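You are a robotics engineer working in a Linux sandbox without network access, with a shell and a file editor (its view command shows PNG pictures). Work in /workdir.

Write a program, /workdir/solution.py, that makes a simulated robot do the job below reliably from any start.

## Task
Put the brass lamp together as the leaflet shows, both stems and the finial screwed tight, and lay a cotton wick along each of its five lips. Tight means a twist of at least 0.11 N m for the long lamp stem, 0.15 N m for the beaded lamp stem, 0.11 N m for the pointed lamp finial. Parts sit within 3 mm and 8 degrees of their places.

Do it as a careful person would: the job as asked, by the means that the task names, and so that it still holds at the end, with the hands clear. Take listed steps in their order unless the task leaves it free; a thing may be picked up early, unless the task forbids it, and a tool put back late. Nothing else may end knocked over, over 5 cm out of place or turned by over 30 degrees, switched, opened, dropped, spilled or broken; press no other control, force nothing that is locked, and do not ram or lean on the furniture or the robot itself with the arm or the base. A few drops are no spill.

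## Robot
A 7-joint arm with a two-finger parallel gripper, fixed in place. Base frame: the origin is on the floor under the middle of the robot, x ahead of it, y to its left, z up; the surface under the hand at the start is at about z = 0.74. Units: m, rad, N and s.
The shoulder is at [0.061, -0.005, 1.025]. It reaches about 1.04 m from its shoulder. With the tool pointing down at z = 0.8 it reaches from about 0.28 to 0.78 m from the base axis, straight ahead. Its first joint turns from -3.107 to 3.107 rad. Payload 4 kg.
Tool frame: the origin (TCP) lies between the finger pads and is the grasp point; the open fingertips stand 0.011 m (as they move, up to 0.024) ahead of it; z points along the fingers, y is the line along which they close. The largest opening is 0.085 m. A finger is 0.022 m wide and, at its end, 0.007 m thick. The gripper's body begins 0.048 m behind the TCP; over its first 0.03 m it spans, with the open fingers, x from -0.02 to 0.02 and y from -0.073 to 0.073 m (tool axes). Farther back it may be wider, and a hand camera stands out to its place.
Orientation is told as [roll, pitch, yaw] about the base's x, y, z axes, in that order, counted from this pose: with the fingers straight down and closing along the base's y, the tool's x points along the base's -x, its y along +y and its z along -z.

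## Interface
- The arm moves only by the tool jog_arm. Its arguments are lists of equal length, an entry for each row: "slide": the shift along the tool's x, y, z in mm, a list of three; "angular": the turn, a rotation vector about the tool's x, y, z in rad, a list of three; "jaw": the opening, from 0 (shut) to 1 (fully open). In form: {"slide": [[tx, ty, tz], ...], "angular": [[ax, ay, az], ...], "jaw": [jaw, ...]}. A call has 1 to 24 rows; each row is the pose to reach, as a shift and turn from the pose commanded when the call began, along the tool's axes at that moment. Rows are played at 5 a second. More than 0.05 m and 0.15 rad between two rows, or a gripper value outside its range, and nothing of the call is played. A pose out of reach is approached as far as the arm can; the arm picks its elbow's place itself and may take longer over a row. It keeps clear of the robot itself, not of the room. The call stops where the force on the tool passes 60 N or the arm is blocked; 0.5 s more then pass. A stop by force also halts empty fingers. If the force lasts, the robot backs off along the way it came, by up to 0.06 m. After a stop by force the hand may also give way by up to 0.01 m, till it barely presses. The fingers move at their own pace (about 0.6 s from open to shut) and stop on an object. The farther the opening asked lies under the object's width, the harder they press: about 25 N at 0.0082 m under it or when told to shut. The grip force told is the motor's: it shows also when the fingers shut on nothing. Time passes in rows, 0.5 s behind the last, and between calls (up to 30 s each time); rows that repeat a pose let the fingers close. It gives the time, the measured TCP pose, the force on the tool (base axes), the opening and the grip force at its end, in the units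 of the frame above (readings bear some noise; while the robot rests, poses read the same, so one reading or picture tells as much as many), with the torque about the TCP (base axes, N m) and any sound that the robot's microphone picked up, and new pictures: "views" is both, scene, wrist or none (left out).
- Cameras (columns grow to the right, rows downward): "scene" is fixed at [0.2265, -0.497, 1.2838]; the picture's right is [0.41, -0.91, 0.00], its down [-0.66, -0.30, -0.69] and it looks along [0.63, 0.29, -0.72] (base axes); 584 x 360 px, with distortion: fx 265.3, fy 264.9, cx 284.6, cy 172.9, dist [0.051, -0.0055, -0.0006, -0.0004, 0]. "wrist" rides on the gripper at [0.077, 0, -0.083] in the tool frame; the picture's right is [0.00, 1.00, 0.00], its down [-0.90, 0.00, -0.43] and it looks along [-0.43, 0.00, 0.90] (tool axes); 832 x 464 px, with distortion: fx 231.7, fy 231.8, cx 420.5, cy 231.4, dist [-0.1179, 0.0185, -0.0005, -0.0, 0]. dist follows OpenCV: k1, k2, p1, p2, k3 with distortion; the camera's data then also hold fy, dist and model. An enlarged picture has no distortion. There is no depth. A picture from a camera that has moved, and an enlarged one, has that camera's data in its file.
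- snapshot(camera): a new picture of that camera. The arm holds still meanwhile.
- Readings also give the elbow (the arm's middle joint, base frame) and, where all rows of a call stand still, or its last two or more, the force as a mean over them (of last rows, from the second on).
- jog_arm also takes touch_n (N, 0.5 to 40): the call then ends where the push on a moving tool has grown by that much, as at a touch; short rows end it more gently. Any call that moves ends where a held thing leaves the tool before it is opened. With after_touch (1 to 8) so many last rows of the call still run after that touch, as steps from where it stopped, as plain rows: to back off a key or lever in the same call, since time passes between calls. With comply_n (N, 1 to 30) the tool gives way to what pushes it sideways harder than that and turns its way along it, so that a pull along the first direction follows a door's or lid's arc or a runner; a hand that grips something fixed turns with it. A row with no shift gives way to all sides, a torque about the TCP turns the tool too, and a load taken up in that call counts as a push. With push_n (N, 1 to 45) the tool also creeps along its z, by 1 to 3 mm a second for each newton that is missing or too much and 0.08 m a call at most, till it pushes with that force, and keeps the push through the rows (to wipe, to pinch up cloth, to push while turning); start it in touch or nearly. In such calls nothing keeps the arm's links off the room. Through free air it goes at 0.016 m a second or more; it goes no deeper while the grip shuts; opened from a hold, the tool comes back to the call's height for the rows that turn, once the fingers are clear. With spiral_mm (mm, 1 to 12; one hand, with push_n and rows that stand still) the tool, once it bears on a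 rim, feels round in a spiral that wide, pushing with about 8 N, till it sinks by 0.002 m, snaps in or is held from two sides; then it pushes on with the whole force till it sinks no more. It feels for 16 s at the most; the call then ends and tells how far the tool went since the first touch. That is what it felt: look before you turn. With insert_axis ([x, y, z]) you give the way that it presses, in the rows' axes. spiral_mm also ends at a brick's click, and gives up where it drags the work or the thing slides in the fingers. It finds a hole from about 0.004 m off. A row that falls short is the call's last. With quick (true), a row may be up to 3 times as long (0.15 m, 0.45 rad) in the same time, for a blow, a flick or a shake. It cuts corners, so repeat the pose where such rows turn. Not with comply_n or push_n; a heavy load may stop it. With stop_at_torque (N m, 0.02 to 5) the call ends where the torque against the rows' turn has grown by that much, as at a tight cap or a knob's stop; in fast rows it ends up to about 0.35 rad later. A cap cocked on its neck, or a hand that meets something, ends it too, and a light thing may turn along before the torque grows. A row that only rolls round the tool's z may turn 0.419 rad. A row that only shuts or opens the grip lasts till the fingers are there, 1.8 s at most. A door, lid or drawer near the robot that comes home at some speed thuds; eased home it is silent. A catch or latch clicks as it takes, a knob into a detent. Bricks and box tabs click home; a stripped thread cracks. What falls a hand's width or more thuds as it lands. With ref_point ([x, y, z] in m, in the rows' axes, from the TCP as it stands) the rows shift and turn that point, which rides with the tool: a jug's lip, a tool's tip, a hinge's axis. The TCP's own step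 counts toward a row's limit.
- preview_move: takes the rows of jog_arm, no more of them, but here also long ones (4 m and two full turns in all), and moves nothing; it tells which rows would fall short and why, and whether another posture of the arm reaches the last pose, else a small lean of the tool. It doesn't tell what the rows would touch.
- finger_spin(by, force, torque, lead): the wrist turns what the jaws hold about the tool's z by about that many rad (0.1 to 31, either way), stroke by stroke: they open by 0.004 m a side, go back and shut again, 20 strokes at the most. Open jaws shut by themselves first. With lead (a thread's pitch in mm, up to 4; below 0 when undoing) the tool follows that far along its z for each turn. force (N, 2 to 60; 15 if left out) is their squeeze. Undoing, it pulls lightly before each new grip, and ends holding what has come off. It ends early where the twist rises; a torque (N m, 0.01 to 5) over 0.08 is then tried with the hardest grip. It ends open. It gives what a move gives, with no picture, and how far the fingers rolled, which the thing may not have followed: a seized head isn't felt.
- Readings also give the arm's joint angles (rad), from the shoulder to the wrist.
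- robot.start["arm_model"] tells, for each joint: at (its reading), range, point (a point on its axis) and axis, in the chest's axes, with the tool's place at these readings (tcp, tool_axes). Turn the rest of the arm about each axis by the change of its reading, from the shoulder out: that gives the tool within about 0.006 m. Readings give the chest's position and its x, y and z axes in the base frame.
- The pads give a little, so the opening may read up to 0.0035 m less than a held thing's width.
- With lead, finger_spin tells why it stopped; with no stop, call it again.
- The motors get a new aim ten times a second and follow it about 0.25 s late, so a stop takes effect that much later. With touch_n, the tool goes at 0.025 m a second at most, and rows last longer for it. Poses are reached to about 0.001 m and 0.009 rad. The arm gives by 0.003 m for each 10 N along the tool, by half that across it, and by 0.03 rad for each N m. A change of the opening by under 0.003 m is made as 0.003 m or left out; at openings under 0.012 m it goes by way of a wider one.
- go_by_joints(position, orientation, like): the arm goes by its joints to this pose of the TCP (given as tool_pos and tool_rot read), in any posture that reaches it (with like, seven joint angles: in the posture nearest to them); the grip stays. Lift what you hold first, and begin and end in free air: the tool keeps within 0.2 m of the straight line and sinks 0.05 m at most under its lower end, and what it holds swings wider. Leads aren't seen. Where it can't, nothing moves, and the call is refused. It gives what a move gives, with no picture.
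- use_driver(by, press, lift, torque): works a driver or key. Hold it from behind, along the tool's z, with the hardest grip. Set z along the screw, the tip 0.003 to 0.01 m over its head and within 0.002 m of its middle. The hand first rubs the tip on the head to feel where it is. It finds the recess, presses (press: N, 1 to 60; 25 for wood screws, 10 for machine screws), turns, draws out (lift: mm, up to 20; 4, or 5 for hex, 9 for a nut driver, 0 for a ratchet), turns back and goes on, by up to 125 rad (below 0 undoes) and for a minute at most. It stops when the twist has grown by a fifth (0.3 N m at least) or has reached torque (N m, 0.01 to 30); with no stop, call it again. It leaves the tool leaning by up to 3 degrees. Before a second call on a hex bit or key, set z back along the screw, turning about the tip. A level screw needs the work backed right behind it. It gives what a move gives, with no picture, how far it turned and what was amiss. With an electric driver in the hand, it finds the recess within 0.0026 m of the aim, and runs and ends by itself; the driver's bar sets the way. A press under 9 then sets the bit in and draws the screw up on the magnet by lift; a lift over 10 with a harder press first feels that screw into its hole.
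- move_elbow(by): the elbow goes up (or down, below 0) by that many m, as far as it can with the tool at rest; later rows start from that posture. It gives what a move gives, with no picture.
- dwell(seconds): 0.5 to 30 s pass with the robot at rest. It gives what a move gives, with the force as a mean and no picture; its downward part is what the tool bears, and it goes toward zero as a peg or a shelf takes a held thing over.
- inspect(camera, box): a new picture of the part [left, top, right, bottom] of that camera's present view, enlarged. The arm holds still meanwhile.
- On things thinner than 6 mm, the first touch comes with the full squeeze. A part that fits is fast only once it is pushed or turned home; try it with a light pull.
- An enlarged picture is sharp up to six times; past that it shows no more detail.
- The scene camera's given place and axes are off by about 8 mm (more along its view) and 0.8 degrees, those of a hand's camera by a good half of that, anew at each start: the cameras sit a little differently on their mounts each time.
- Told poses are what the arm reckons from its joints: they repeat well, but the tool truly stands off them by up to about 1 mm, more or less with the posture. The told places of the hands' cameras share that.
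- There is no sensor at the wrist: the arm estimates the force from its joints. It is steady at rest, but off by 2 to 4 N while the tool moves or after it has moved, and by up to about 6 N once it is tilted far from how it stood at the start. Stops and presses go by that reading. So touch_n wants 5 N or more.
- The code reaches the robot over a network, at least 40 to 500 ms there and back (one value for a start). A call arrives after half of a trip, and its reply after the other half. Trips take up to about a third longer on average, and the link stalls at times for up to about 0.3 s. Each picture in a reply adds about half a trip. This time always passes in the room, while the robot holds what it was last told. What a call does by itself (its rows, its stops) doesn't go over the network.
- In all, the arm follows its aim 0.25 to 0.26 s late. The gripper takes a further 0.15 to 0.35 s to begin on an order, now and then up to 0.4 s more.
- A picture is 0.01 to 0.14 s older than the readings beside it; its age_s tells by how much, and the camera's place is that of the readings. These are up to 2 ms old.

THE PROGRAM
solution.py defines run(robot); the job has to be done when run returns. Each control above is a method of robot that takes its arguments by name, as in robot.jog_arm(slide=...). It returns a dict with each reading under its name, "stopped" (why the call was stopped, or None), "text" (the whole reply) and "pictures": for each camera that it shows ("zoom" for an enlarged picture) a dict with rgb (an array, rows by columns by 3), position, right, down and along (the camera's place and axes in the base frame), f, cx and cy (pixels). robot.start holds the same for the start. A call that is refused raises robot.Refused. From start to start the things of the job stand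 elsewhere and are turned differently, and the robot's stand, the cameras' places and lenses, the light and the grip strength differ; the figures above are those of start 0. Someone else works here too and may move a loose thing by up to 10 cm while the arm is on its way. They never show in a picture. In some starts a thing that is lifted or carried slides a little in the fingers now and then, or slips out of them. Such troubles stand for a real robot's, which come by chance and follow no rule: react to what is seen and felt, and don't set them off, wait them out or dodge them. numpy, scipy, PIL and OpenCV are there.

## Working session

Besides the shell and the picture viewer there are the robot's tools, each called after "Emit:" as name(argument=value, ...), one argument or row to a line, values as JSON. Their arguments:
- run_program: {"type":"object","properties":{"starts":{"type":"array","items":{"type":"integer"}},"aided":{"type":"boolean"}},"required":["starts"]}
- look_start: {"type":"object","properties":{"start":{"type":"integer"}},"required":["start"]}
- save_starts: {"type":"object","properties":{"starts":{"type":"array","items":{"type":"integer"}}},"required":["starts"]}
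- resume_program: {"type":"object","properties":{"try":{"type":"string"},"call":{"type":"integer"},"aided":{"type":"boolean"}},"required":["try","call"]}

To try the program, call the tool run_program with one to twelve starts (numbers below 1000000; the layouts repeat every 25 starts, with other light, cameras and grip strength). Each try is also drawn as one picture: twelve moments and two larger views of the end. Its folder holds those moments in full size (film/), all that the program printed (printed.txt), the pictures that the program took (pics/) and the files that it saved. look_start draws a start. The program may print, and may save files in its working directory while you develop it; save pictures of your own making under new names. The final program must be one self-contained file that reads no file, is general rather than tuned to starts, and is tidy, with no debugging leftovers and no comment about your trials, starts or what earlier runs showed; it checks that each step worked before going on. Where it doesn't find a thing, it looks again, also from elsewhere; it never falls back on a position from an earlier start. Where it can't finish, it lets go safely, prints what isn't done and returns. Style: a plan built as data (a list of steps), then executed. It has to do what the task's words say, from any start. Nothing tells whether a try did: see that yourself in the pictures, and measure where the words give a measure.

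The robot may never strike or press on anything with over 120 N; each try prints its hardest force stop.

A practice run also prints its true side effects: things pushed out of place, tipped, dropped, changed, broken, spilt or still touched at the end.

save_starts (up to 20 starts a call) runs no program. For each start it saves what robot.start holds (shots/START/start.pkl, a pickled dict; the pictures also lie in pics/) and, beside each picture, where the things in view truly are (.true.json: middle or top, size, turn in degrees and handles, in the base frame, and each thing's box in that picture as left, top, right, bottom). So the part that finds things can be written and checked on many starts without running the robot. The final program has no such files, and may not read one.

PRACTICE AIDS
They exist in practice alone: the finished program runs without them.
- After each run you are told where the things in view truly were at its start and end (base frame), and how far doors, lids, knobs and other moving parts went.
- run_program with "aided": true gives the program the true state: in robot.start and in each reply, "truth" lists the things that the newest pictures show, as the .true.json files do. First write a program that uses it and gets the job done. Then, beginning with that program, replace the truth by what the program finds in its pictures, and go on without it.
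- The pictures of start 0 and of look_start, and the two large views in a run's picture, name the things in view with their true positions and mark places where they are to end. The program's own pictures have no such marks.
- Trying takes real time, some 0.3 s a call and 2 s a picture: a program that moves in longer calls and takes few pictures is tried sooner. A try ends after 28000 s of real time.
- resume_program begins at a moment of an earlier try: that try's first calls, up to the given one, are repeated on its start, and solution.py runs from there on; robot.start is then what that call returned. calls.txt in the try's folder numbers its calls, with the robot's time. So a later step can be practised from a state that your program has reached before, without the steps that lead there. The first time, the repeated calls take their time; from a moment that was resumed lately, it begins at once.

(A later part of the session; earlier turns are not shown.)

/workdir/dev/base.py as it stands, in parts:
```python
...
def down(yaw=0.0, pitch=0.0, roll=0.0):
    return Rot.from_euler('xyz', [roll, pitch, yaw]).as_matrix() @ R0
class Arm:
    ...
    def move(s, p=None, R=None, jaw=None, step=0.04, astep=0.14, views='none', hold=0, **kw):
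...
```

Emit:
run_program(
  starts=[0],
  aided=true,
)

```text
start 0: the program ran to its end; ended at 12 s after 6 calls; force stops 0; side effects: none; picture: runs/003_start0/film.png
truly, at the start (base frame, m): lamp foot middle [0.576, -0.059, 0.765], turned -86.0 degrees; lamp ring middle [0.524, 0.207, 0.752], turned 96.0 degrees; round drip dish middle [0.472, -0.22, 0.756], turned 71.0 degrees; star oil bowl middle [0.665, -0.225, 0.761], turned -90.0 degrees; cotton wick middle [0.513, -0.353, 0.76], turned -90.0 degrees; cotton wick middle [0.559, -0.353, 0.76], turned -90.0 degrees; cotton wick middle [0.605, -0.353, 0.76], turned -90.0 degrees; cotton wick middle [0.651, -0.353, 0.76], turned -90.0 degrees; cotton wick middle [0.697, -0.353, 0.76], turned -90.0 degrees; long lamp stem middle [0.655, 0.11, 0.79], turned 96.0 degrees; beaded lamp stem middle [0.644, 0.22, 0.798], turned 96.0 degrees; pointed lamp finial middle [0.536, 0.097, 0.777], turned 96.0 degrees; wick board middle [0.605, -0.275, 0.749], turned -90.0 degrees; lamp leaflet middle [0.865, -0.047, 0.873], turned -91.0 degrees; lamp stem tray middle [0.59, 0.158, 0.746], turned -84.0 degrees
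truly, at the end (base frame, m): lamp foot middle [0.576, -0.059, 0.765], turned -86.0 degrees; lamp ring middle [0.524, 0.207, 0.752], turned 96.0 degrees; round drip dish middle [0.472, -0.22, 0.756], turned 71.0 degrees; star oil bowl middle [0.665, -0.225, 0.761], turned -90.0 degrees; cotton wick middle [0.513, -0.353, 0.76], turned -90.0 degrees; cotton wick middle [0.559, -0.353, 0.76], turned -90.0 degrees; cotton wick middle [0.605, -0.353, 0.76], turned -90.0 degrees; cotton wick middle [0.651, -0.353, 0.76], turned -90.0 degrees; cotton wick middle [0.697, -0.353, 0.76], turned -90.0 degrees; long lamp stem middle [0.655, 0.11, 0.79], turned 96.0 degrees; beaded lamp stem middle [0.644, 0.22, 0.798], turned 96.0 degrees; pointed lamp finial middle [0.536, 0.097, 0.777], turned 96.0 degrees; lamp leaflet middle [0.865, -0.047, 0.873], turned -91.0 degrees; lamp stem tray middle [0.59, 0.158, 0.746], turned -84.0 degrees; wick board middle [0.605, -0.275, 0.749], turned -90.0 degrees
[-0.002, 0.002, 0.002]
wrist_force: [-1.2, 2.1, 1.4]
torque: [-0.32, 0.0, -0.03]
width: 0.0852
gripper_force: 0.1
joint angles: [1.306, 0.719, 1.599, 1.265, -0.744, 1.817, -3.058]
elbow: [0.1461, 0.2689, 1.337]
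joints allow a turn about the tool's z of: [0.175, -6.283]
chest position: [0.0001, -0.0001, 1.0248]
chest axes: [[1.0, 0.0, 0.0], [0.0, 1.0, 0.0], [0.0, 0.0, 1.0]]
dict_keys(['stopped', 'text', 't', 'tool_pos', 'tool_rot', 'wrist_force', 'torque', 'width', 'gripper_force', 'joint angles', 'elbow', "joints allow a turn about the tool's z of", 'chest position', 'chest axes', 'truth', 'pictures'])
2.61 times; it has an f, cx and cy of its own
{'position': array([ 0.2265, -0.497 ,  1.2838]), 'right': array([ 0.415 , -0.9098,  0.    ]), 'down': array([-0.6586, -0.3004, -0.6899]), 'along': array([ 0.6277,  0.2863, -0.7239]), 'f': 692.1, 'cx': 400.4, 'cy': 392.6, 'age_s': 0.104, 'rgb': (359, 584, 3)}
t: 7.3
tool_pos: [0.6002, -0.0497, 0.9804]
tool_rot: [-0.002, -0.199, 0.004]
wrist_force: [0.3, 1.2, 0.6]
torque: [-0.18, 0.05, -0.17]
width: 0.0852
gripper_force: 0.0
joint angles: [0.614, 0.78, 1.367, 1.511, -0.906, 1.328, -2.346]
elbow: [0.3111, 0.1641, 1.3201]
joints allow a turn about the tool's z of: [0.873, -6.283]
chest position: [0.0001, -0.0001, 1.0248]
chest axes: [[1.0, 0.0, 0.0], [0.0, 1.0, 0.0], [0.0, 0.0, 1.0]]
t: 9.6
tool_pos: [0.6202, -0.05, 0.9498]
tool_rot: [0.0, -0.502, -0.004]
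wrist_force: [-0.1, -0.4, 0.1]
torque: [0.12, 0.0, 0.08]
width: 0.0852
gripper_force: 0.2
joint angles: [0.689, 0.702, 1.306, 1.85, -1.22, 0.904, -2.032]
elbow: [0.2792, 0.1679, 1.3421]
joints allow a turn about the tool's z of: [1.047, -6.283]
chest position: [0.0001, -0.0001, 1.0248]
chest axes: [[1.0, 0.0, 0.0], [0.0, 1.0, 0.0], [0.0, 0.0, 1.0]]
t: 11.1
tool_pos: [0.6191, -0.05, 1.0501]
tool_rot: [-0.003, -0.901, 0.004]
wrist_force: [0.9, -0.1, -0.5]
torque: [0.07, -0.12, -0.09]
width: 0.0852
gripper_force: 0.1
joint angles: [0.897, 0.419, 1.41, 2.096, -1.639, 0.637, -1.538]
elbow: [0.1791, 0.132, 1.407]
joints allow a turn about the tool's z of: [1.571, -4.712]
chest position: [0.0001, -0.0001, 1.0248]
chest axes: [[1.0, 0.0, 0.0], [0.0, 1.0, 0.0], [0.0, 0.0, 1.0]]
1.53 times; it has an f, cx and cy of its own
{'position': array([ 0.5081, -0.05  ,  1.0416]), 'right': array([-0.0021,  1.    , -0.002 ]), 'down': array([0.2243, 0.0024, 0.9745]), 'along': array([ 0.9745,  0.0015, -0.2243]), 'f': 355.5, 'cx': 416.9, 'cy': 363.4, 'age_s': 0.112, 'rgb': (461, 832, 3)}
```

```bash
cd /workdir; ls -R runs/003_start0; cat runs/003_start0/calls.txt; head -c 1500 runs/003_start0/printed.txt
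```

```text
runs/003_start0:
calls.txt
film
film.png
pics
printed.txt
solution.py

runs/003_start0/film:
00_0s.png
01_0s.png
02_4s.png
03_4s.png
04_7s.png
05_7s.png
06_10s.png
07_10s.png
08_11s.png
09_11s.png
10_12s.png
11_12s.png

runs/003_start0/pics:
000_scene.json
000_scene.png
000_wrist.json
000_wrist.png
001_scene.json
001_scene.png
001_wrist.json
001_wrist.png
002_zoom.json
002_zoom.png
003_scene.json
003_scene.png
003_wrist.json
003_wrist.png
004_scene.json
004_scene.png
004_wrist.json
004_wrist.png
005_scene.json
005_scene.png
005_wrist.json
005_wrist.png
006_zoom.json
006_zoom.png
1 3.6 s jog_arm
2 4.0 s inspect
3 7.3 s jog_arm
4 9.6 s jog_arm
5 11.1 s jog_arm
6 11.5 s inspect
dict_keys(['stopped', 'text', 't', 'tool_pos', 'tool_rot', 'wrist_force', 'torque', 'width', 'gripper_force', 'joint angles', 'elbow', 'chest position', 'chest axes', 'truth', 'pictures', 'arm_model'])
[{'name': 'lamp foot', 'centre': [0.576, -0.059, 0.765], 'size': [0.128, 0.128, 0.05], 'yaw': -86.0, 'tilt': 0, 'foot_top_z': [0.74, 0.789]}, {'name': 'lamp ring', 'centre': [0.524, 0.207, 0.752], 'size': [0.057, 0.057, 0.016], 'yaw': 96.0, 'tilt': 0, 'foot_top_z': [0.744, 0.76]}, {'name': 'round drip dish', 'centre': [0.472, -0.22, 0.756], 'size': [0.08, 0.078, 0.018], 'yaw': 71.0, 'tilt': 19, 'foot_top_z': [0.731, 0.782]}, {'name': 'star oil bowl', 'centre': [0.665, -0.225, 0.761], 'size': [0.119, 0.113, 0.026], 'yaw': -90.0, 'tilt': 0, 'foot_top_z': [0.748, 0.774]}, {'name': 'cotton wick', 'centre': [0.513, -0.353, 0.76], 'size': [0.047, 0.006, 0.005], 'yaw': -90.0, 'tilt': 0, 'foot_top_z': [0.758, 0.763]}, {'name': 'cotton wick', 'centre': [0.559, -0.353, 0.76], 'size': [0.047, 0.006, 0.005], 'yaw': -90.0, 'tilt': 0, 'foot_top_z': [0.758, 0.763]}, {'name': 'cotton wick', 'centre': [0.605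, -0.353, 0.76], 'size': [0.047, 0.006, 0.005], 'yaw': -90.0, 'tilt': 0, 'foot_top_z': [0.758, 0.763]}, {'name': 'cotton wick', 'centre': [0.651, -0.353, 0.76], 'size': [0.047, 0.006, 0.005], 'yaw': -90.0, 'tilt': 0, 'foot_top_z': [0.758, 0.763]}, {'name': 'cotton wick', 'centre': [0.697, -0.353, 0.76], 'size': [0.047, 0.006, 0.005], 'yaw': -90.0, 'tilt': 0, 'foot_top_z': [0.758, 0.763]}, {'
```

View /workdir/runs/003_start0/pics/002_zoom.png

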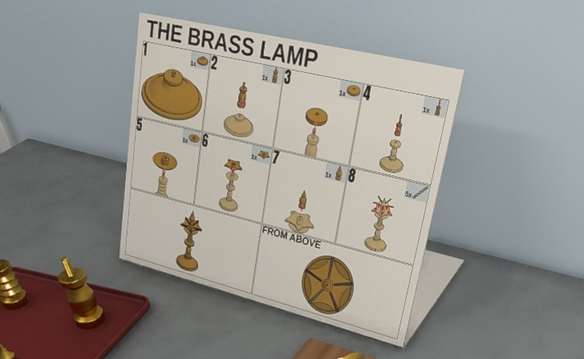

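View /workdir/runs/003_start0/pics/005_wrist.png

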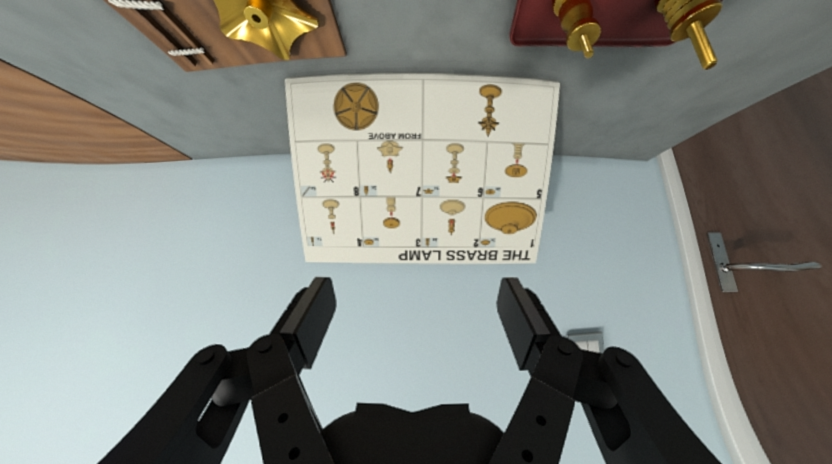

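View /workdir/runs/003_start0/film.png

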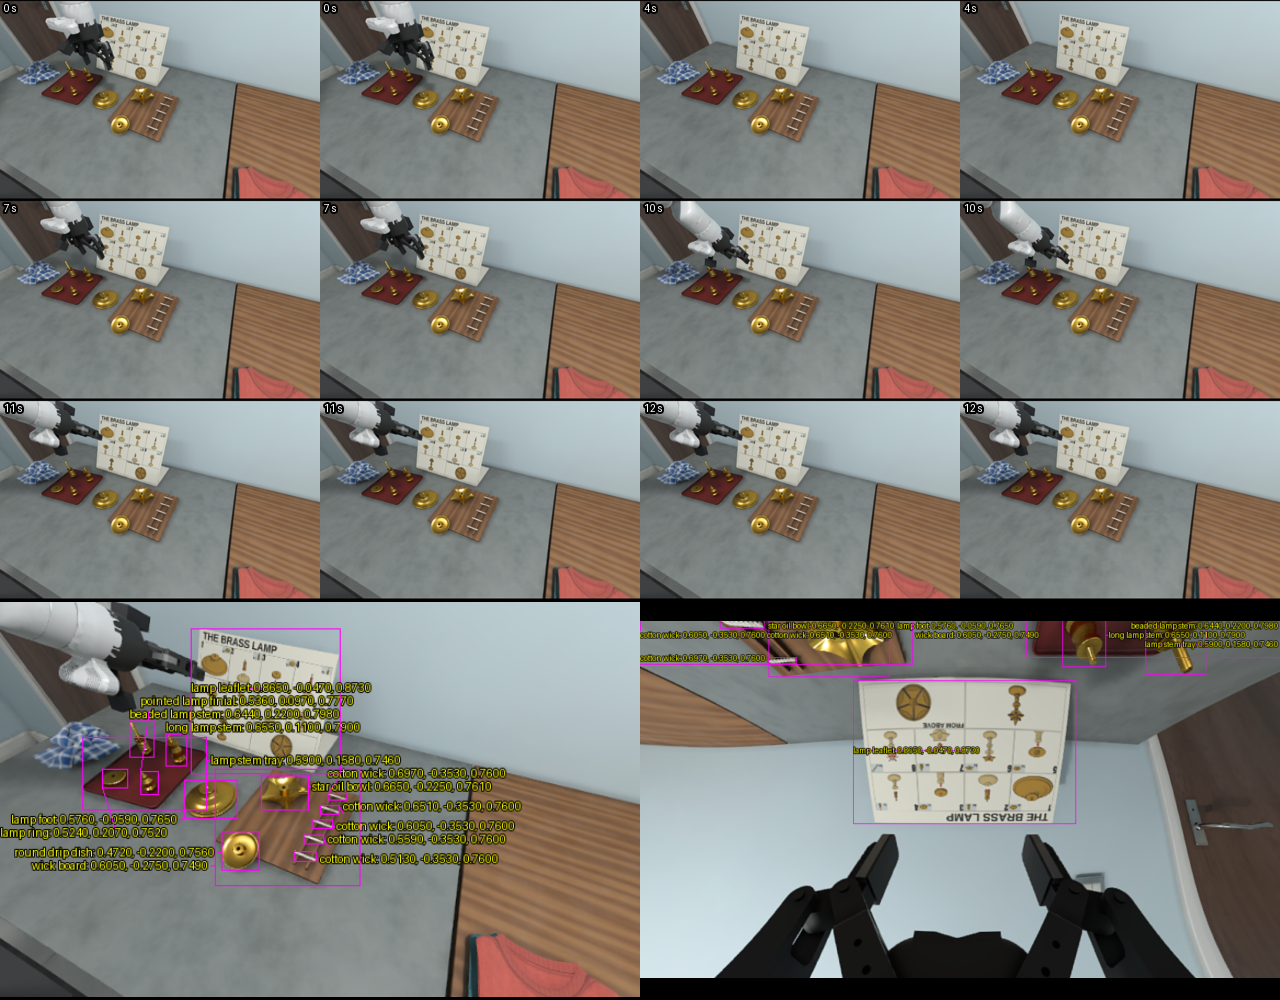

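```bash
cd /workdir; cat >> dev/base.py <<'EOF'
def project(pic, P):
    P = np.atleast_2d(P) - pic['position']
    x, y, z = P @ pic['right'], P @ pic['down'], P @ pic['along']
    x, y = x / z, y / z
    if 'dist' in pic:
        k1, k2, p1, p2, k3 = pic['dist']; r2 = x * x + y * y
        f = 1 + k1 * r2 + k2 * r2 ** 2 + k3 * r2 ** 3
        x, y = x * f + 2 * p1 * x * y + p2 * (r2 + 2 * x * x), y * f + p1 * (r2 + 2 * y * y) + 2 * p2 * x * y
    return np.c_[pic['f'] * x + pic['cx'], pic.get('fy', pic['f']) * y + pic['cy']]
def zoom(robot, cam, pic, P, z=6.0):
    h, w = pic['rgb'].shape[:2]
    u, v = project(pic, P)[0]
    u = np.clip(u, w / z / 2, w - w / z / 2); v = np.clip(v, h / z / 2, h - h / z / 2)
    return robot.inspect(camera=cam, box=[int(u - w / z / 2), int(v - h / z / 2), int(u + w / z / 2), int(v + h / z / 2)])
EOF
cat dev/base.py > solution.py; cat >> solution.py <<'EOF'
def run(robot):
    a = Arm(robot)
    r = a.move([0.62, -0.05, 1.05], down(0, -0.9), views='wrist')
    for y in (210, 165, 110):
        for x in (355, 422, 490):
            r = robot.inspect(camera='wrist', box=[x-70, y-39, x+70, y+39])
    T = {t['name']: t for t in robot.start['truth']}
    for n in ['long lamp stem', 'beaded lamp stem', 'pointed lamp finial', 'lamp ring', 'lamp foot', 'round drip dish', 'star oil bowl', 'cotton wick']:
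        c = np.array(T[n]['centre'])
        r = a.move([c[0]-0.04, c[1], 0.90], down(0, -0.0), views='wrist')
        pic = r['pictures']['wrist']
        zoom(robot, 'wrist', pic, c, 3.0)
        r = a.move([c[0]+0.077, c[1], 0.90], down(0, -0.0), views='wrist')
        pic = r['pictures']['wrist']
        zoom(robot, 'wrist', pic, c, 3.0)
EOF
```

```text
(no output)
```

Emit:
run_program(
  starts=[0],
  aided=true,
)

```text
start 0: the program ran to its end; ended at 47 s after 42 calls; force stops 0; side effects: none; picture: runs/004_start0/film.png
truly, at the start (base frame, m): lamp foot middle [0.576, -0.059, 0.765], turned -86.0 degrees; lamp ring middle [0.524, 0.207, 0.752], turned 96.0 degrees; round drip dish middle [0.472, -0.22, 0.756], turned 71.0 degrees; star oil bowl middle [0.665, -0.225, 0.761], turned -90.0 degrees; cotton wick middle [0.513, -0.353, 0.76], turned -90.0 degrees; cotton wick middle [0.559, -0.353, 0.76], turned -90.0 degrees; cotton wick middle [0.605, -0.353, 0.76], turned -90.0 degrees; cotton wick middle [0.651, -0.353, 0.76], turned -90.0 degrees; cotton wick middle [0.697, -0.353, 0.76], turned -90.0 degrees; long lamp stem middle [0.655, 0.11, 0.79], turned 96.0 degrees; beaded lamp stem middle [0.644, 0.22, 0.798], turned 96.0 degrees; pointed lamp finial middle [0.536, 0.097, 0.777], turned 96.0 degrees; wick board middle [0.605, -0.275, 0.749], turned -90.0 degrees; lamp leaflet middle [0.865, -0.047, 0.873], turned -91.0 degrees; lamp stem tray middle [0.59, 0.158, 0.746], turned -84.0 degrees
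truly, at the end (base frame, m): lamp foot middle [0.576, -0.059, 0.765], turned -86.0 degrees; lamp ring middle [0.524, 0.207, 0.752], turned 96.0 degrees; round drip dish middle [0.472, -0.22, 0.756], turned 71.0 degrees; star oil bowl middle [0.665, -0.225, 0.761], turned -90.0 degrees; cotton wick middle [0.513, -0.353, 0.76], turned -90.0 degrees; cotton wick middle [0.559, -0.353, 0.76], turned -90.0 degrees; cotton wick middle [0.605, -0.353, 0.76], turned -90.0 degrees; cotton wick middle [0.651, -0.353, 0.76], turned -90.0 degrees; cotton wick middle [0.697, -0.353, 0.76], turned -90.0 degrees; long lamp stem middle [0.655, 0.11, 0.79], turned 96.0 degrees; beaded lamp stem middle [0.644, 0.22, 0.798], turned 96.0 degrees; pointed lamp finial middle [0.536, 0.097, 0.777], turned 96.0 degrees; wick board middle [0.605, -0.275, 0.749], turned -90.0 degrees; lamp leaflet middle [0.865, -0.047, 0.873], turned -91.0 degrees
```

```bash
cd /workdir; cat > dev/mont.py <<'EOF'
import sys, cv2, numpy as np
# usage: mont.py out cols scale files...
out, cols, sc = sys.argv[1], int(sys.argv[2]), float(sys.argv[3])
files = sys.argv[4:]
flip = False
if files[0] == '-r': flip = True; files = files[1:]
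ims = []
for f in files:
    im = cv2.imread(f)
    if flip: im = im[::-1, ::-1].copy()
    im = cv2.resize(im, None, fx=sc, fy=sc, interpolation=cv2.INTER_AREA if sc < 1 else cv2.INTER_CUBIC)
    cv2.putText(im, '/'.join(f.split('/')[-3:]).replace('/pics', ''), (3, 13), 0, 0.45, (255, 255, 0), 1)
    ims.append(im)
h = max(i.shape[0] for i in ims); w = max(i.shape[1] for i in ims)
rows = -(-len(ims) // cols)
M = np.zeros((rows * h, cols * w, 3), np.uint8)
for k, im in enumerate(ims):
    M[k // cols * h:k // cols * h + im.shape[0], k % cols * w:k % cols * w + im.shape[1]] = im
cv2.imwrite(out, M)
EOF
ls runs/004_start0/pics | grep png | tr '\n' ' '; P=runs/004_start0/pics; python3 dev/mont.py /tmp/a.png 3 0.75 -r $P/004_zoom.png $P/003_zoom.png $P/002_zoom.png $P/007_zoom.png $P/006_zoom.png $P/005_zoom.png $P/010_zoom.png $P/009_zoom.png $P/008_zoom.png
```

```text
000_scene.png 000_wrist.png 001_wrist.png 002_zoom.png 003_zoom.png 004_zoom.png 005_zoom.png 006_zoom.png 007_zoom.png 008_zoom.png 010_zoom.png 011_zoom.png 012_wrist.png 013_zoom.png 015_wrist.png 016_zoom.png 017_wrist.png 018_zoom.png 019_wrist.png 021_zoom.png 022_wrist.png 023_zoom.png 024_wrist.png 025_zoom.png 026_wrist.png 028_zoom.png 029_wrist.png 030_zoom.png 031_wrist.png 033_zoom.png 034_wrist.png 035_zoom.png 036_wrist.png 038_zoom.png 039_wrist.png 040_zoom.png 041_wrist.png 042_zoom.png 043_wrist.png 045_zoom.png 046_wrist.png 047_zoom.png 048_wrist.png 050_zoom.png [ WARN:0@0.116] global loadsave.cpp:275 findDecoder imread_('runs/004_start0/pics/009_zoom.png'): can't open/read file: check file path/integrity
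Traceback (most recent call last):
  File "/workdir/dev/mont.py", line 10, in <module>
    if flip: im = im[::-1, ::-1].copy()
                  ~~^^^^^^^^^^^^
TypeError: 'NoneType' object is not subscriptable
```

View /tmp/a.png

```text
The path /tmp/a.png does not exist. Please provide a valid path.
```

```bash
cd /workdir; P=runs/004_start0/pics; python3 dev/mont.py /tmp/a.png 3 0.75 -r $P/004_zoom.png $P/003_zoom.png $P/002_zoom.png $P/007_zoom.png $P/006_zoom.png $P/005_zoom.png $P/011_zoom.png $P/010_zoom.png $P/008_zoom.png;  python3 dev/mont.py /tmp/b.png 2 1 -r $P/013_zoom.png $P/016_zoom.png $P/018_zoom.png $P/021_zoom.png $P/023_zoom.png $P/025_zoom.png $P/028_zoom.png $P/030_zoom.png; python3 dev/mont.py /tmp/c.png 2 1 -r $P/033_zoom.png $P/035_zoom.png $P/038_zoom.png $P/040_zoom.png $P/042_zoom.png $P/045_zoom.png $P/047_zoom.png $P/050_zoom.png
```

```text
(no output)
```

View /tmp/a.png

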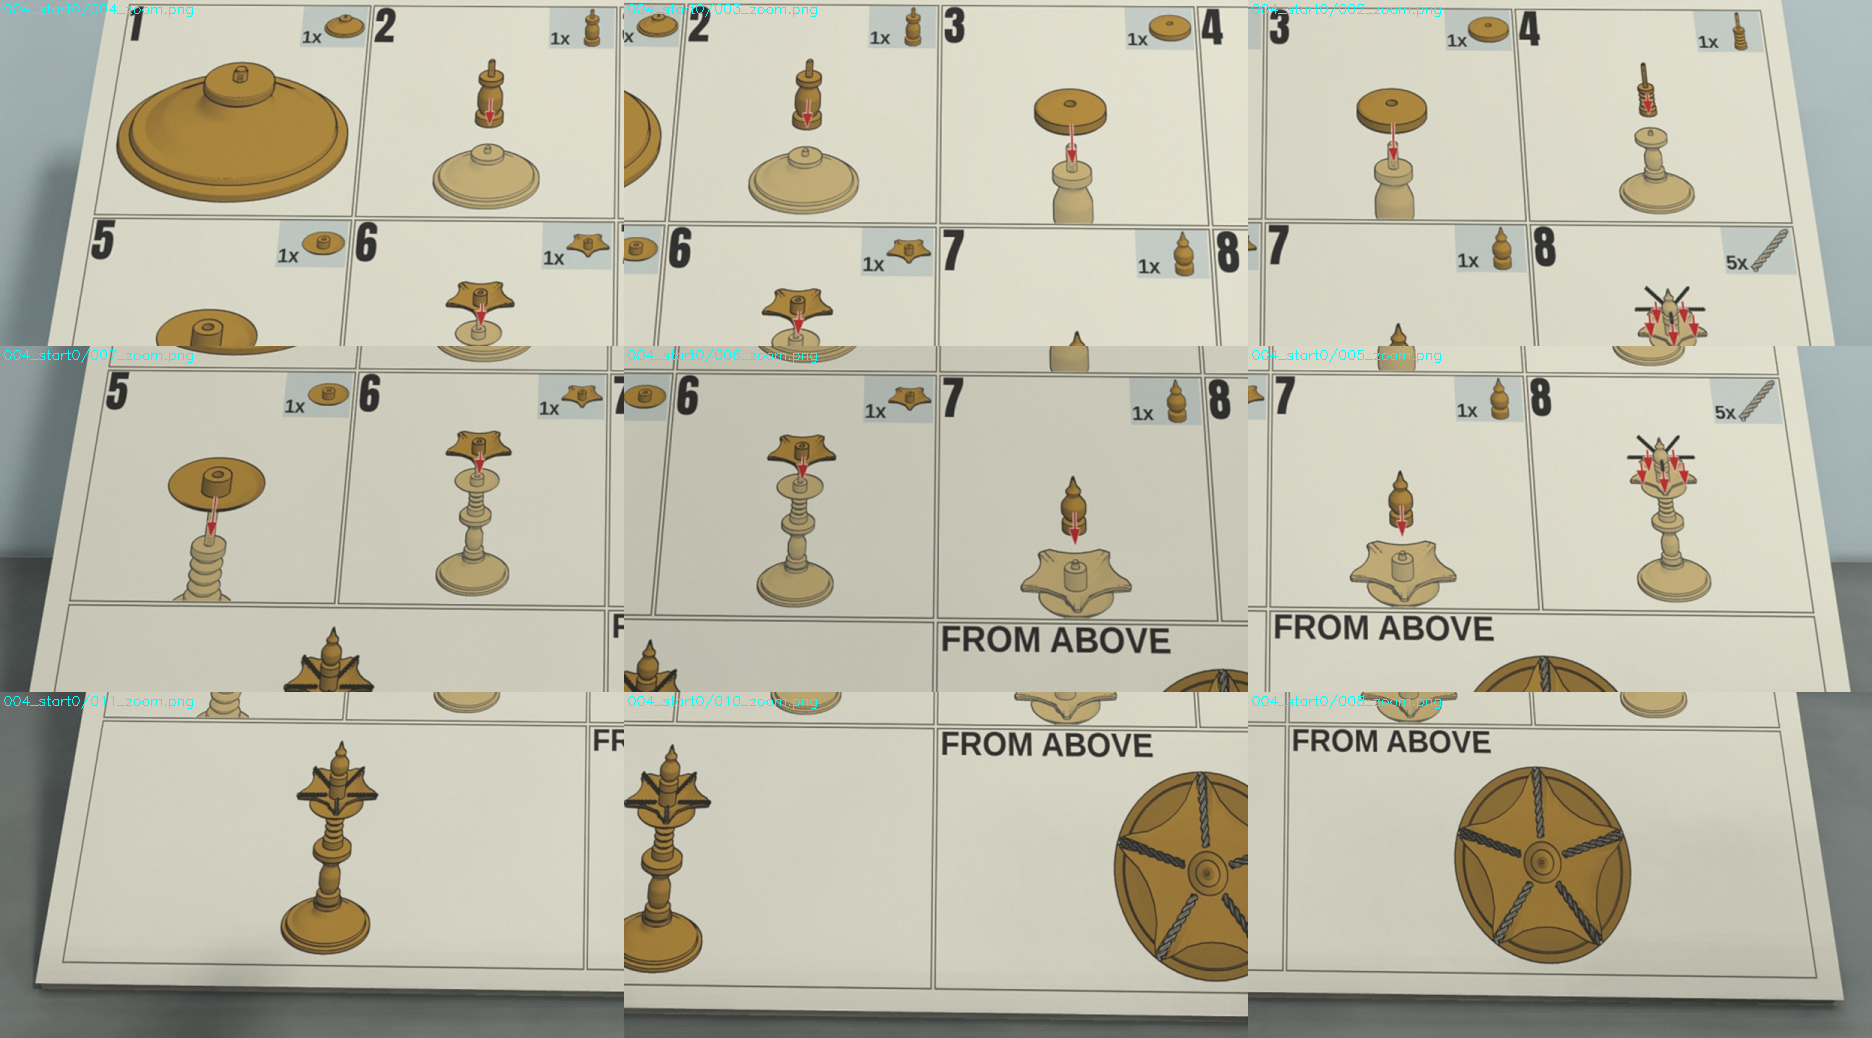

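View /tmp/b.png

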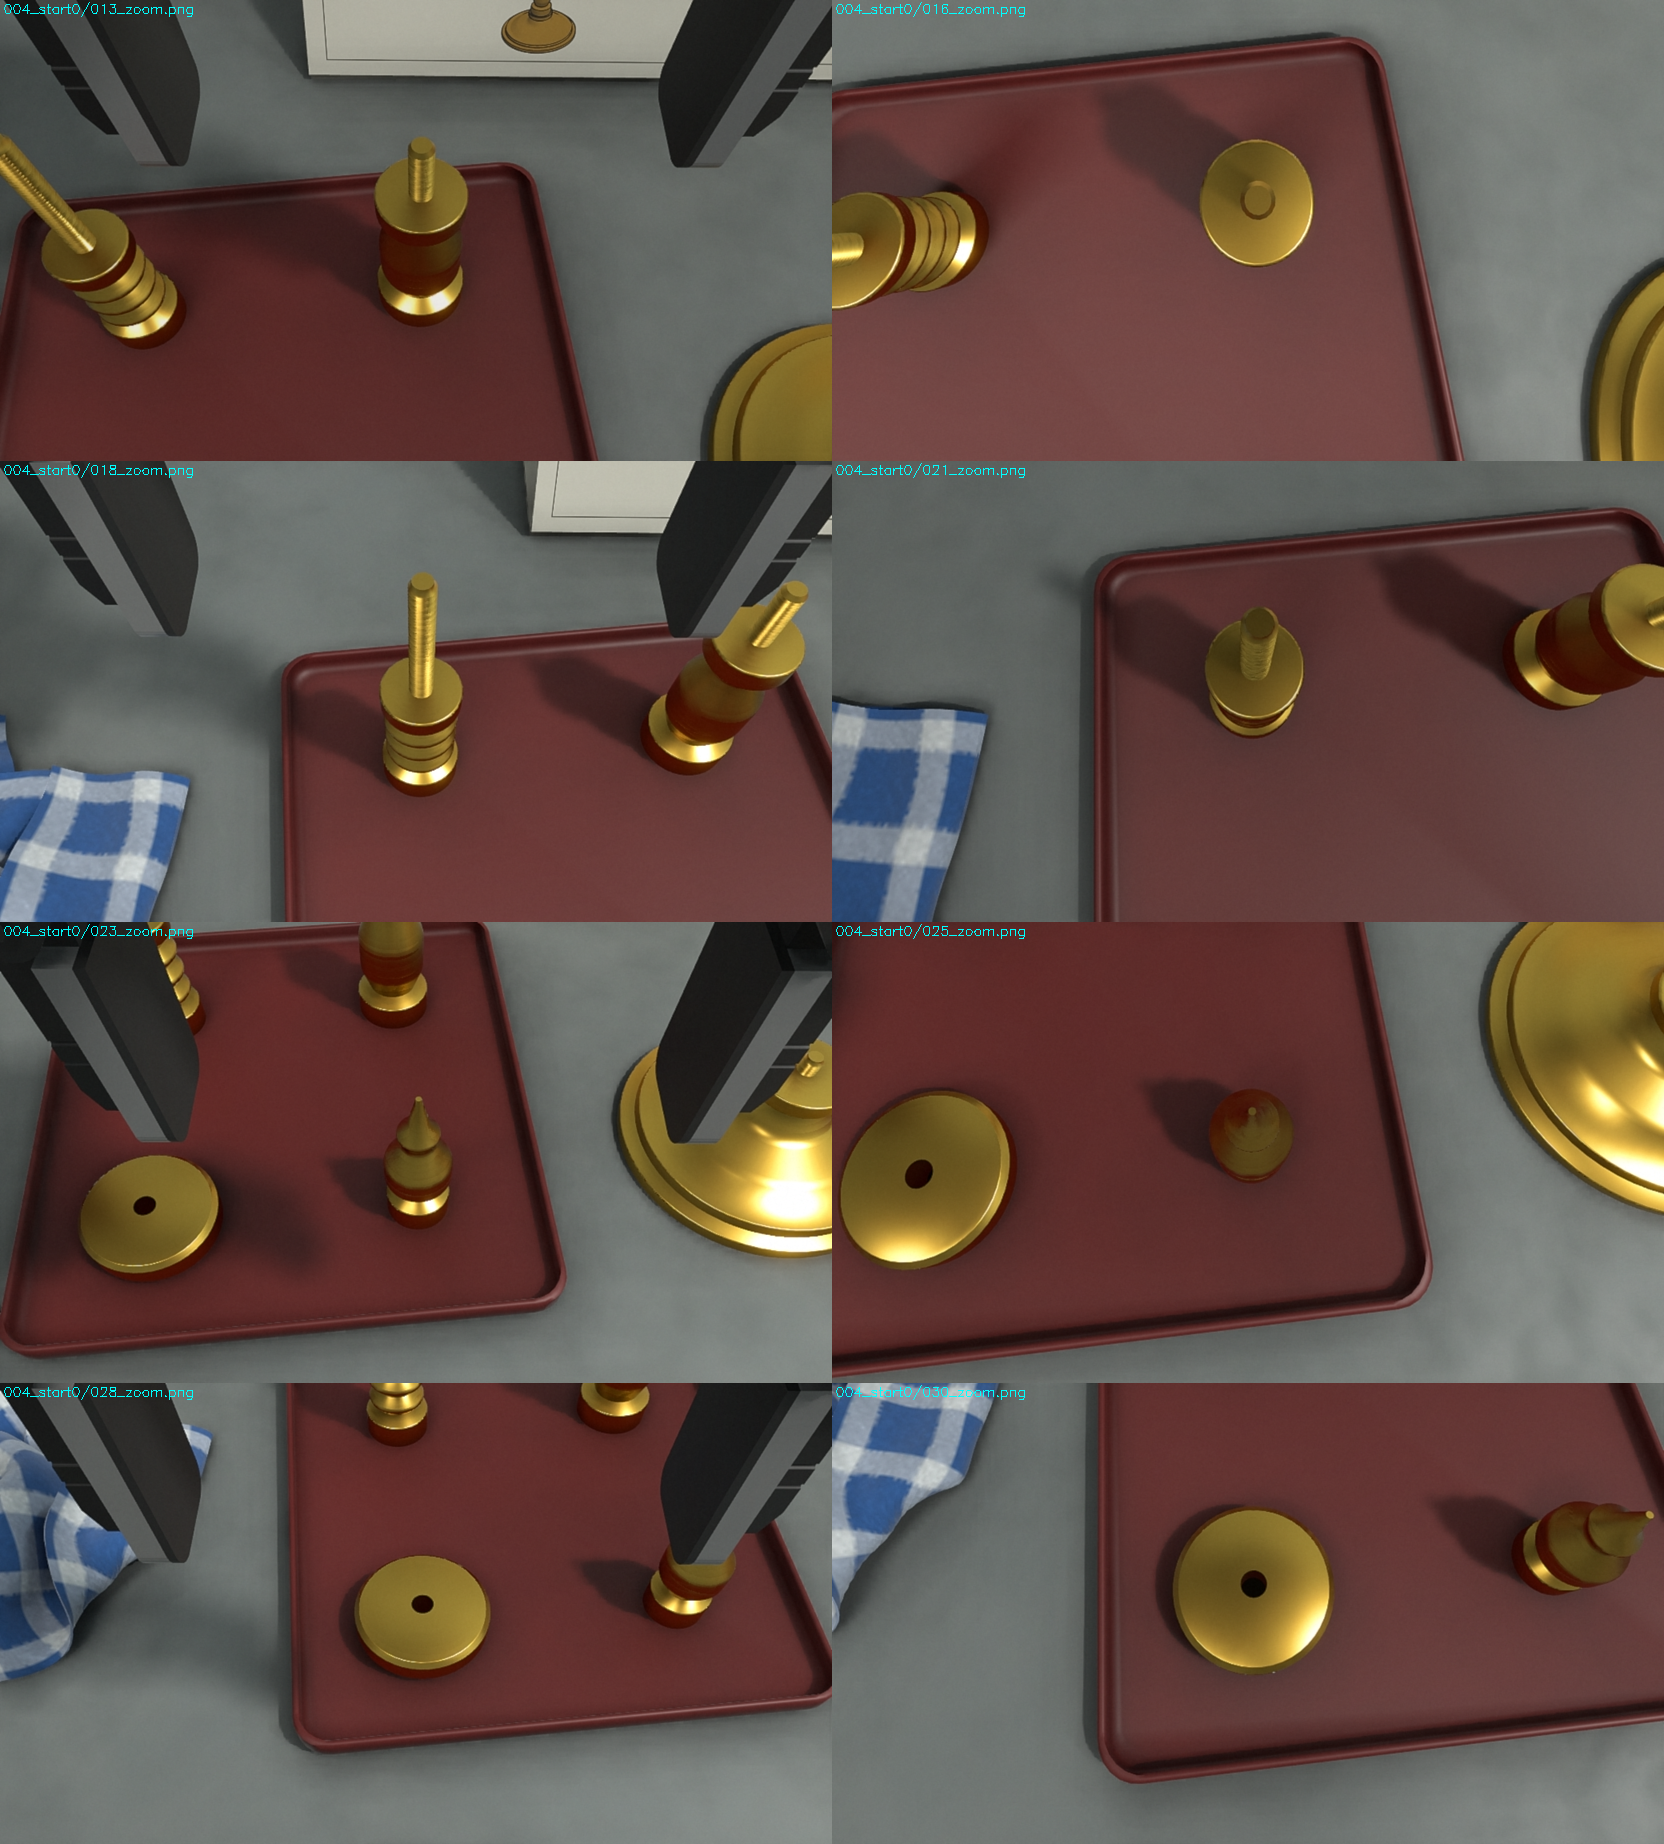

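View /tmp/c.png

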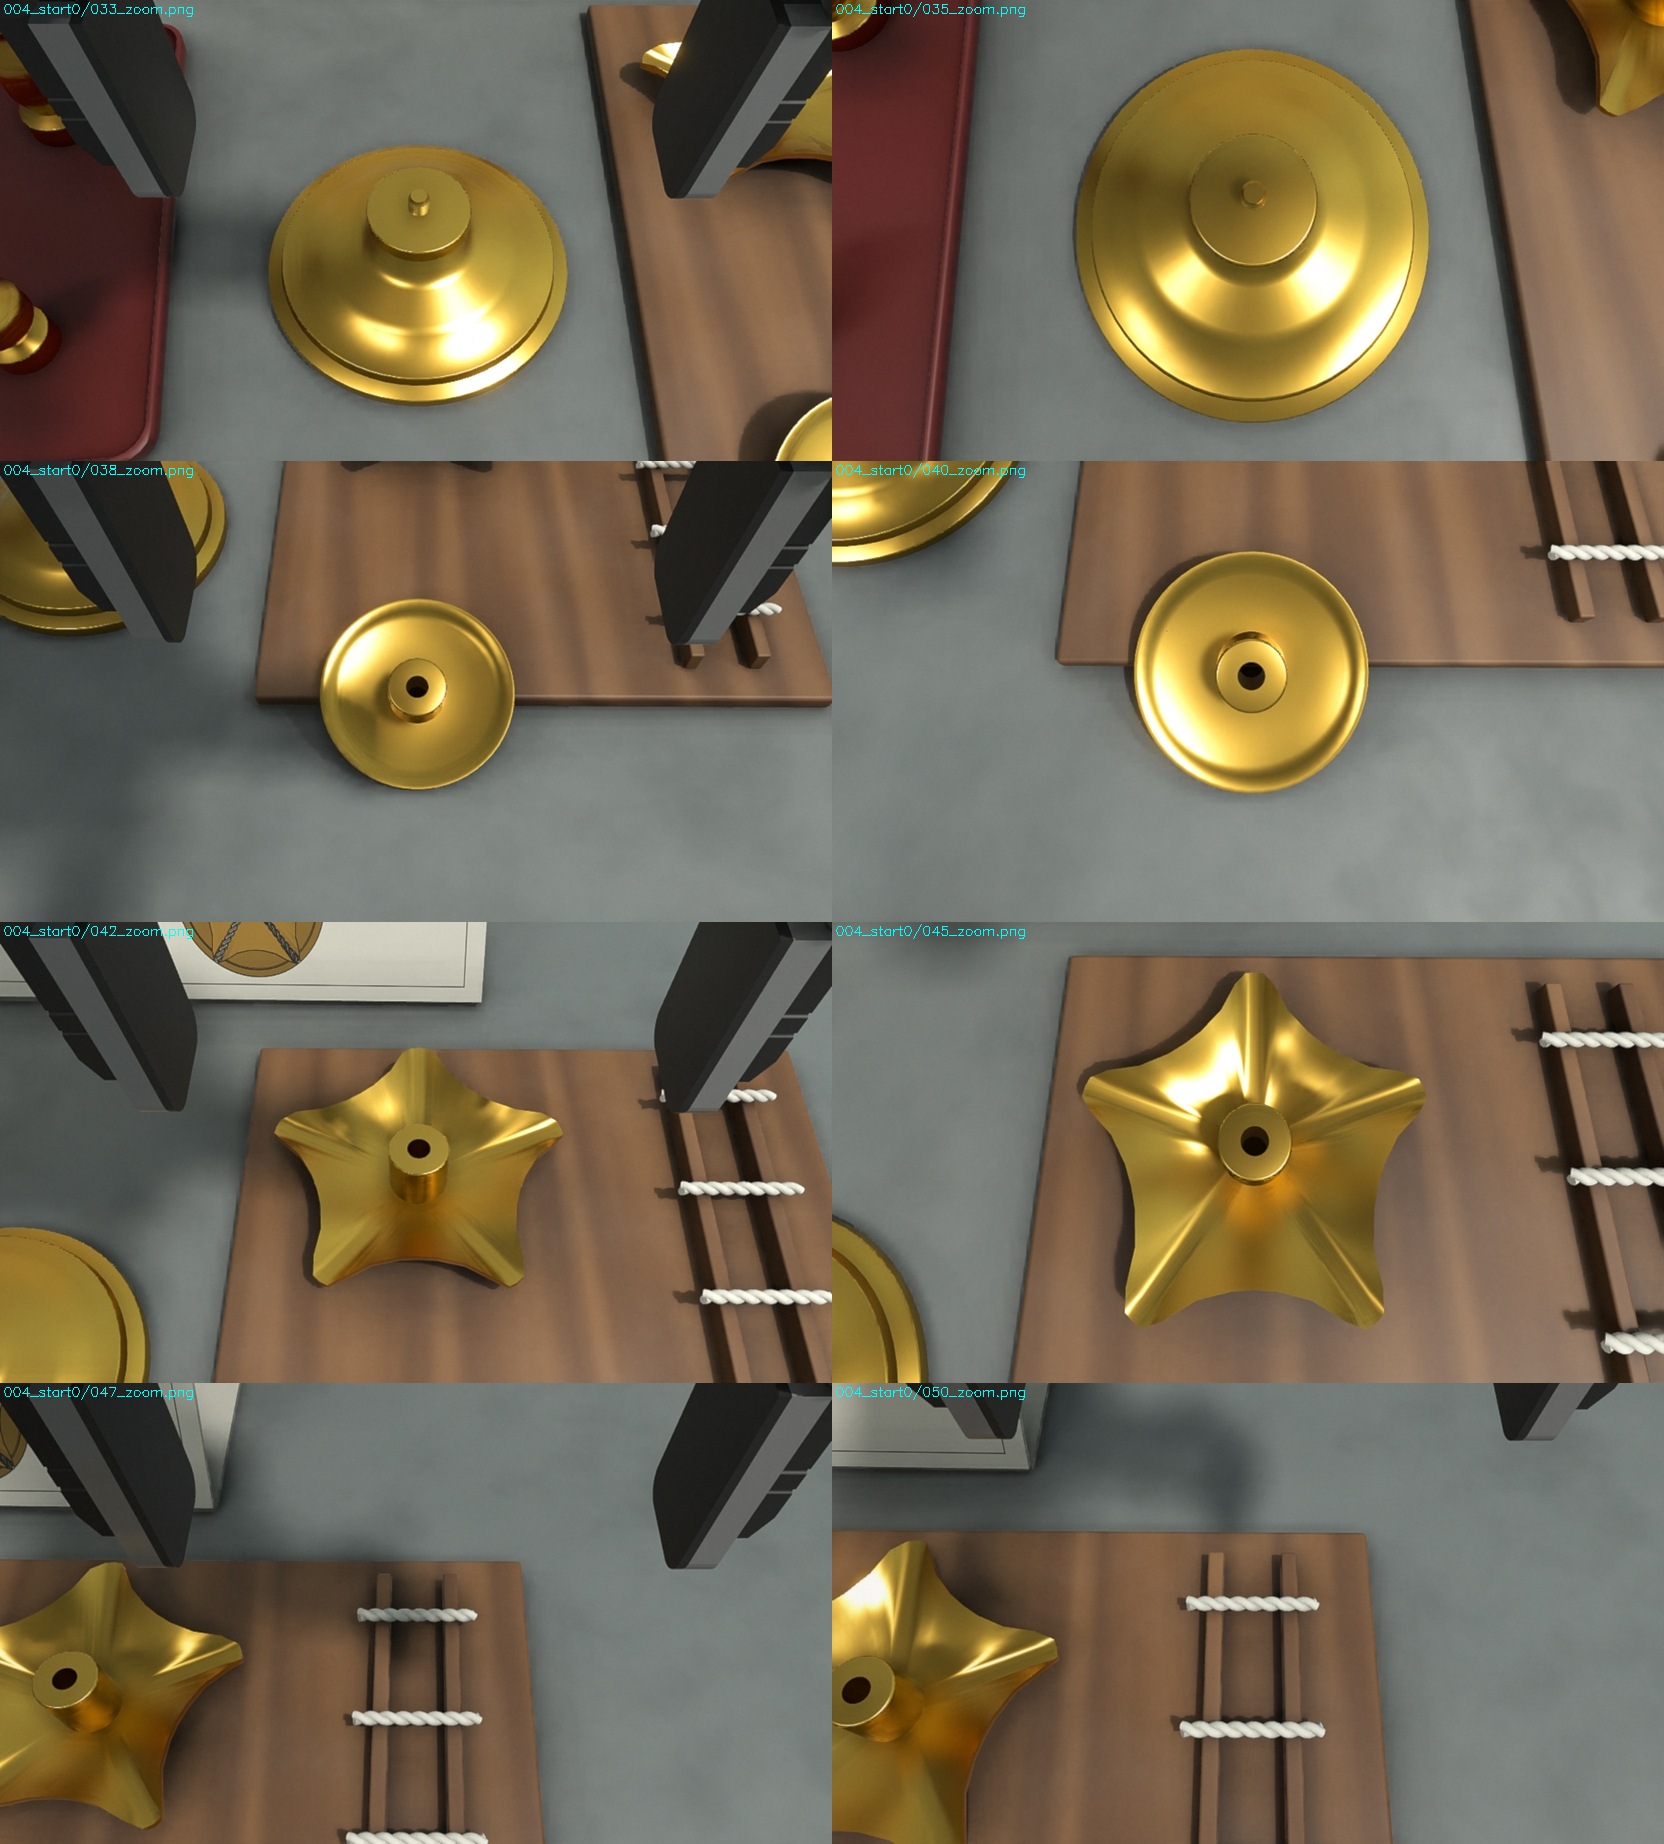

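```bash
cd /workdir; cat dev/base.py > solution.py; cat >> solution.py <<'EOF'
def run(robot):
    a = Arm(robot)
    T = {t['name']: t for t in robot.start['truth']}
    c = np.array(T['lamp foot']['centre'])
    log = []
    def shot(p, R, names, z=4.0):
        r = a.move(p, R, views='wrist', hold=2)
        print(r['tool_pos'], r['tool_rot'], r['joint angles'], r['stopped'])
        pic = r['pictures']['wrist']
        e = {'r': {k: v for k, v in r.items() if k != 'pictures'}, 'pic': pic, 'zooms': {}}
        for n, zz in names:
            P = np.array(T[n]['centre']) if n in T else a.p + a.R @ [0, 0, 0.005]
            e['zooms'][n] = zoom(robot, 'wrist', pic, P, zz)['pictures']['zoom']
        log.append(e)
    F = [('lamp foot', 2.5)]
    shot([c[0], c[1], 0.95], down(0), F + [('tips', 3.0)])
    shot([c[0], c[1], 0.95], down(1.2), F)
    shot([c[0], c[1], 0.95], down(2.4), F)
    shot([c[0], c[1], 0.95], down(3.1), F)
    shot([c[0], c[1], 0.95], down(1.6), F)
    shot([c[0], c[1], 0.95], down(0), F)
    shot([c[0], c[1]+0.12, 0.95], down(0, 0, -0.4), F)
    shot([c[0], c[1]-0.12, 0.95], down(0, 0, 0.4), F)
    shot([c[0]+0.05, c[1], 0.92], down(0, 0.4, 0), F)
    shot([c[0]-0.08, c[1], 0.92], down(0, -0.3, 0), F)
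    shot([c[0]+0.03, c[1], 0.86], down(0), [('lamp foot', 2)])
    shot([c[0], c[1]+0.15, 1.0], down(0), F)
    shot([c[0], c[1]-0.15, 1.0], down(0), F)
    S = [(n, 5.0) for n in ['long lamp stem', 'beaded lamp stem', 'pointed lamp finial', 'lamp ring']]
    shot([0.46, 0.02, 0.88], down(0.8, -0.5), [])
    shot([0.46, 0.04, 0.81], down(0.8, -0.75), S)
    shot([0.44, 0.16, 0.88], down(0.1, -0.5), S)
    shot([0.44, 0.26, 0.88], down(-0.8, -0.5), [])
    shot([0.45, 0.28, 0.81], down(-0.8, -0.75), S)
    shot([0.45, 0.10, 0.88], down(-0.9, -0.5), [])
    shot([0.49, 0.01, 0.81], down(-0.9, -0.75), [('lamp foot', 3.5), ('star oil bowl', 6.0)])
    shot([0.55, -0.12, 0.88], down(-0.9, -0.5), [])
    shot([0.60, -0.15, 0.82], down(-0.9, -0.7), [('star oil bowl', 3.0), ('cotton wick', 6.0)])
    shot([0.60, -0.15, 0.92], down(0, 0), [])
    pickle.dump(log, open('log.pkl', 'wb'))
EOF
```

```text
(no output)
```

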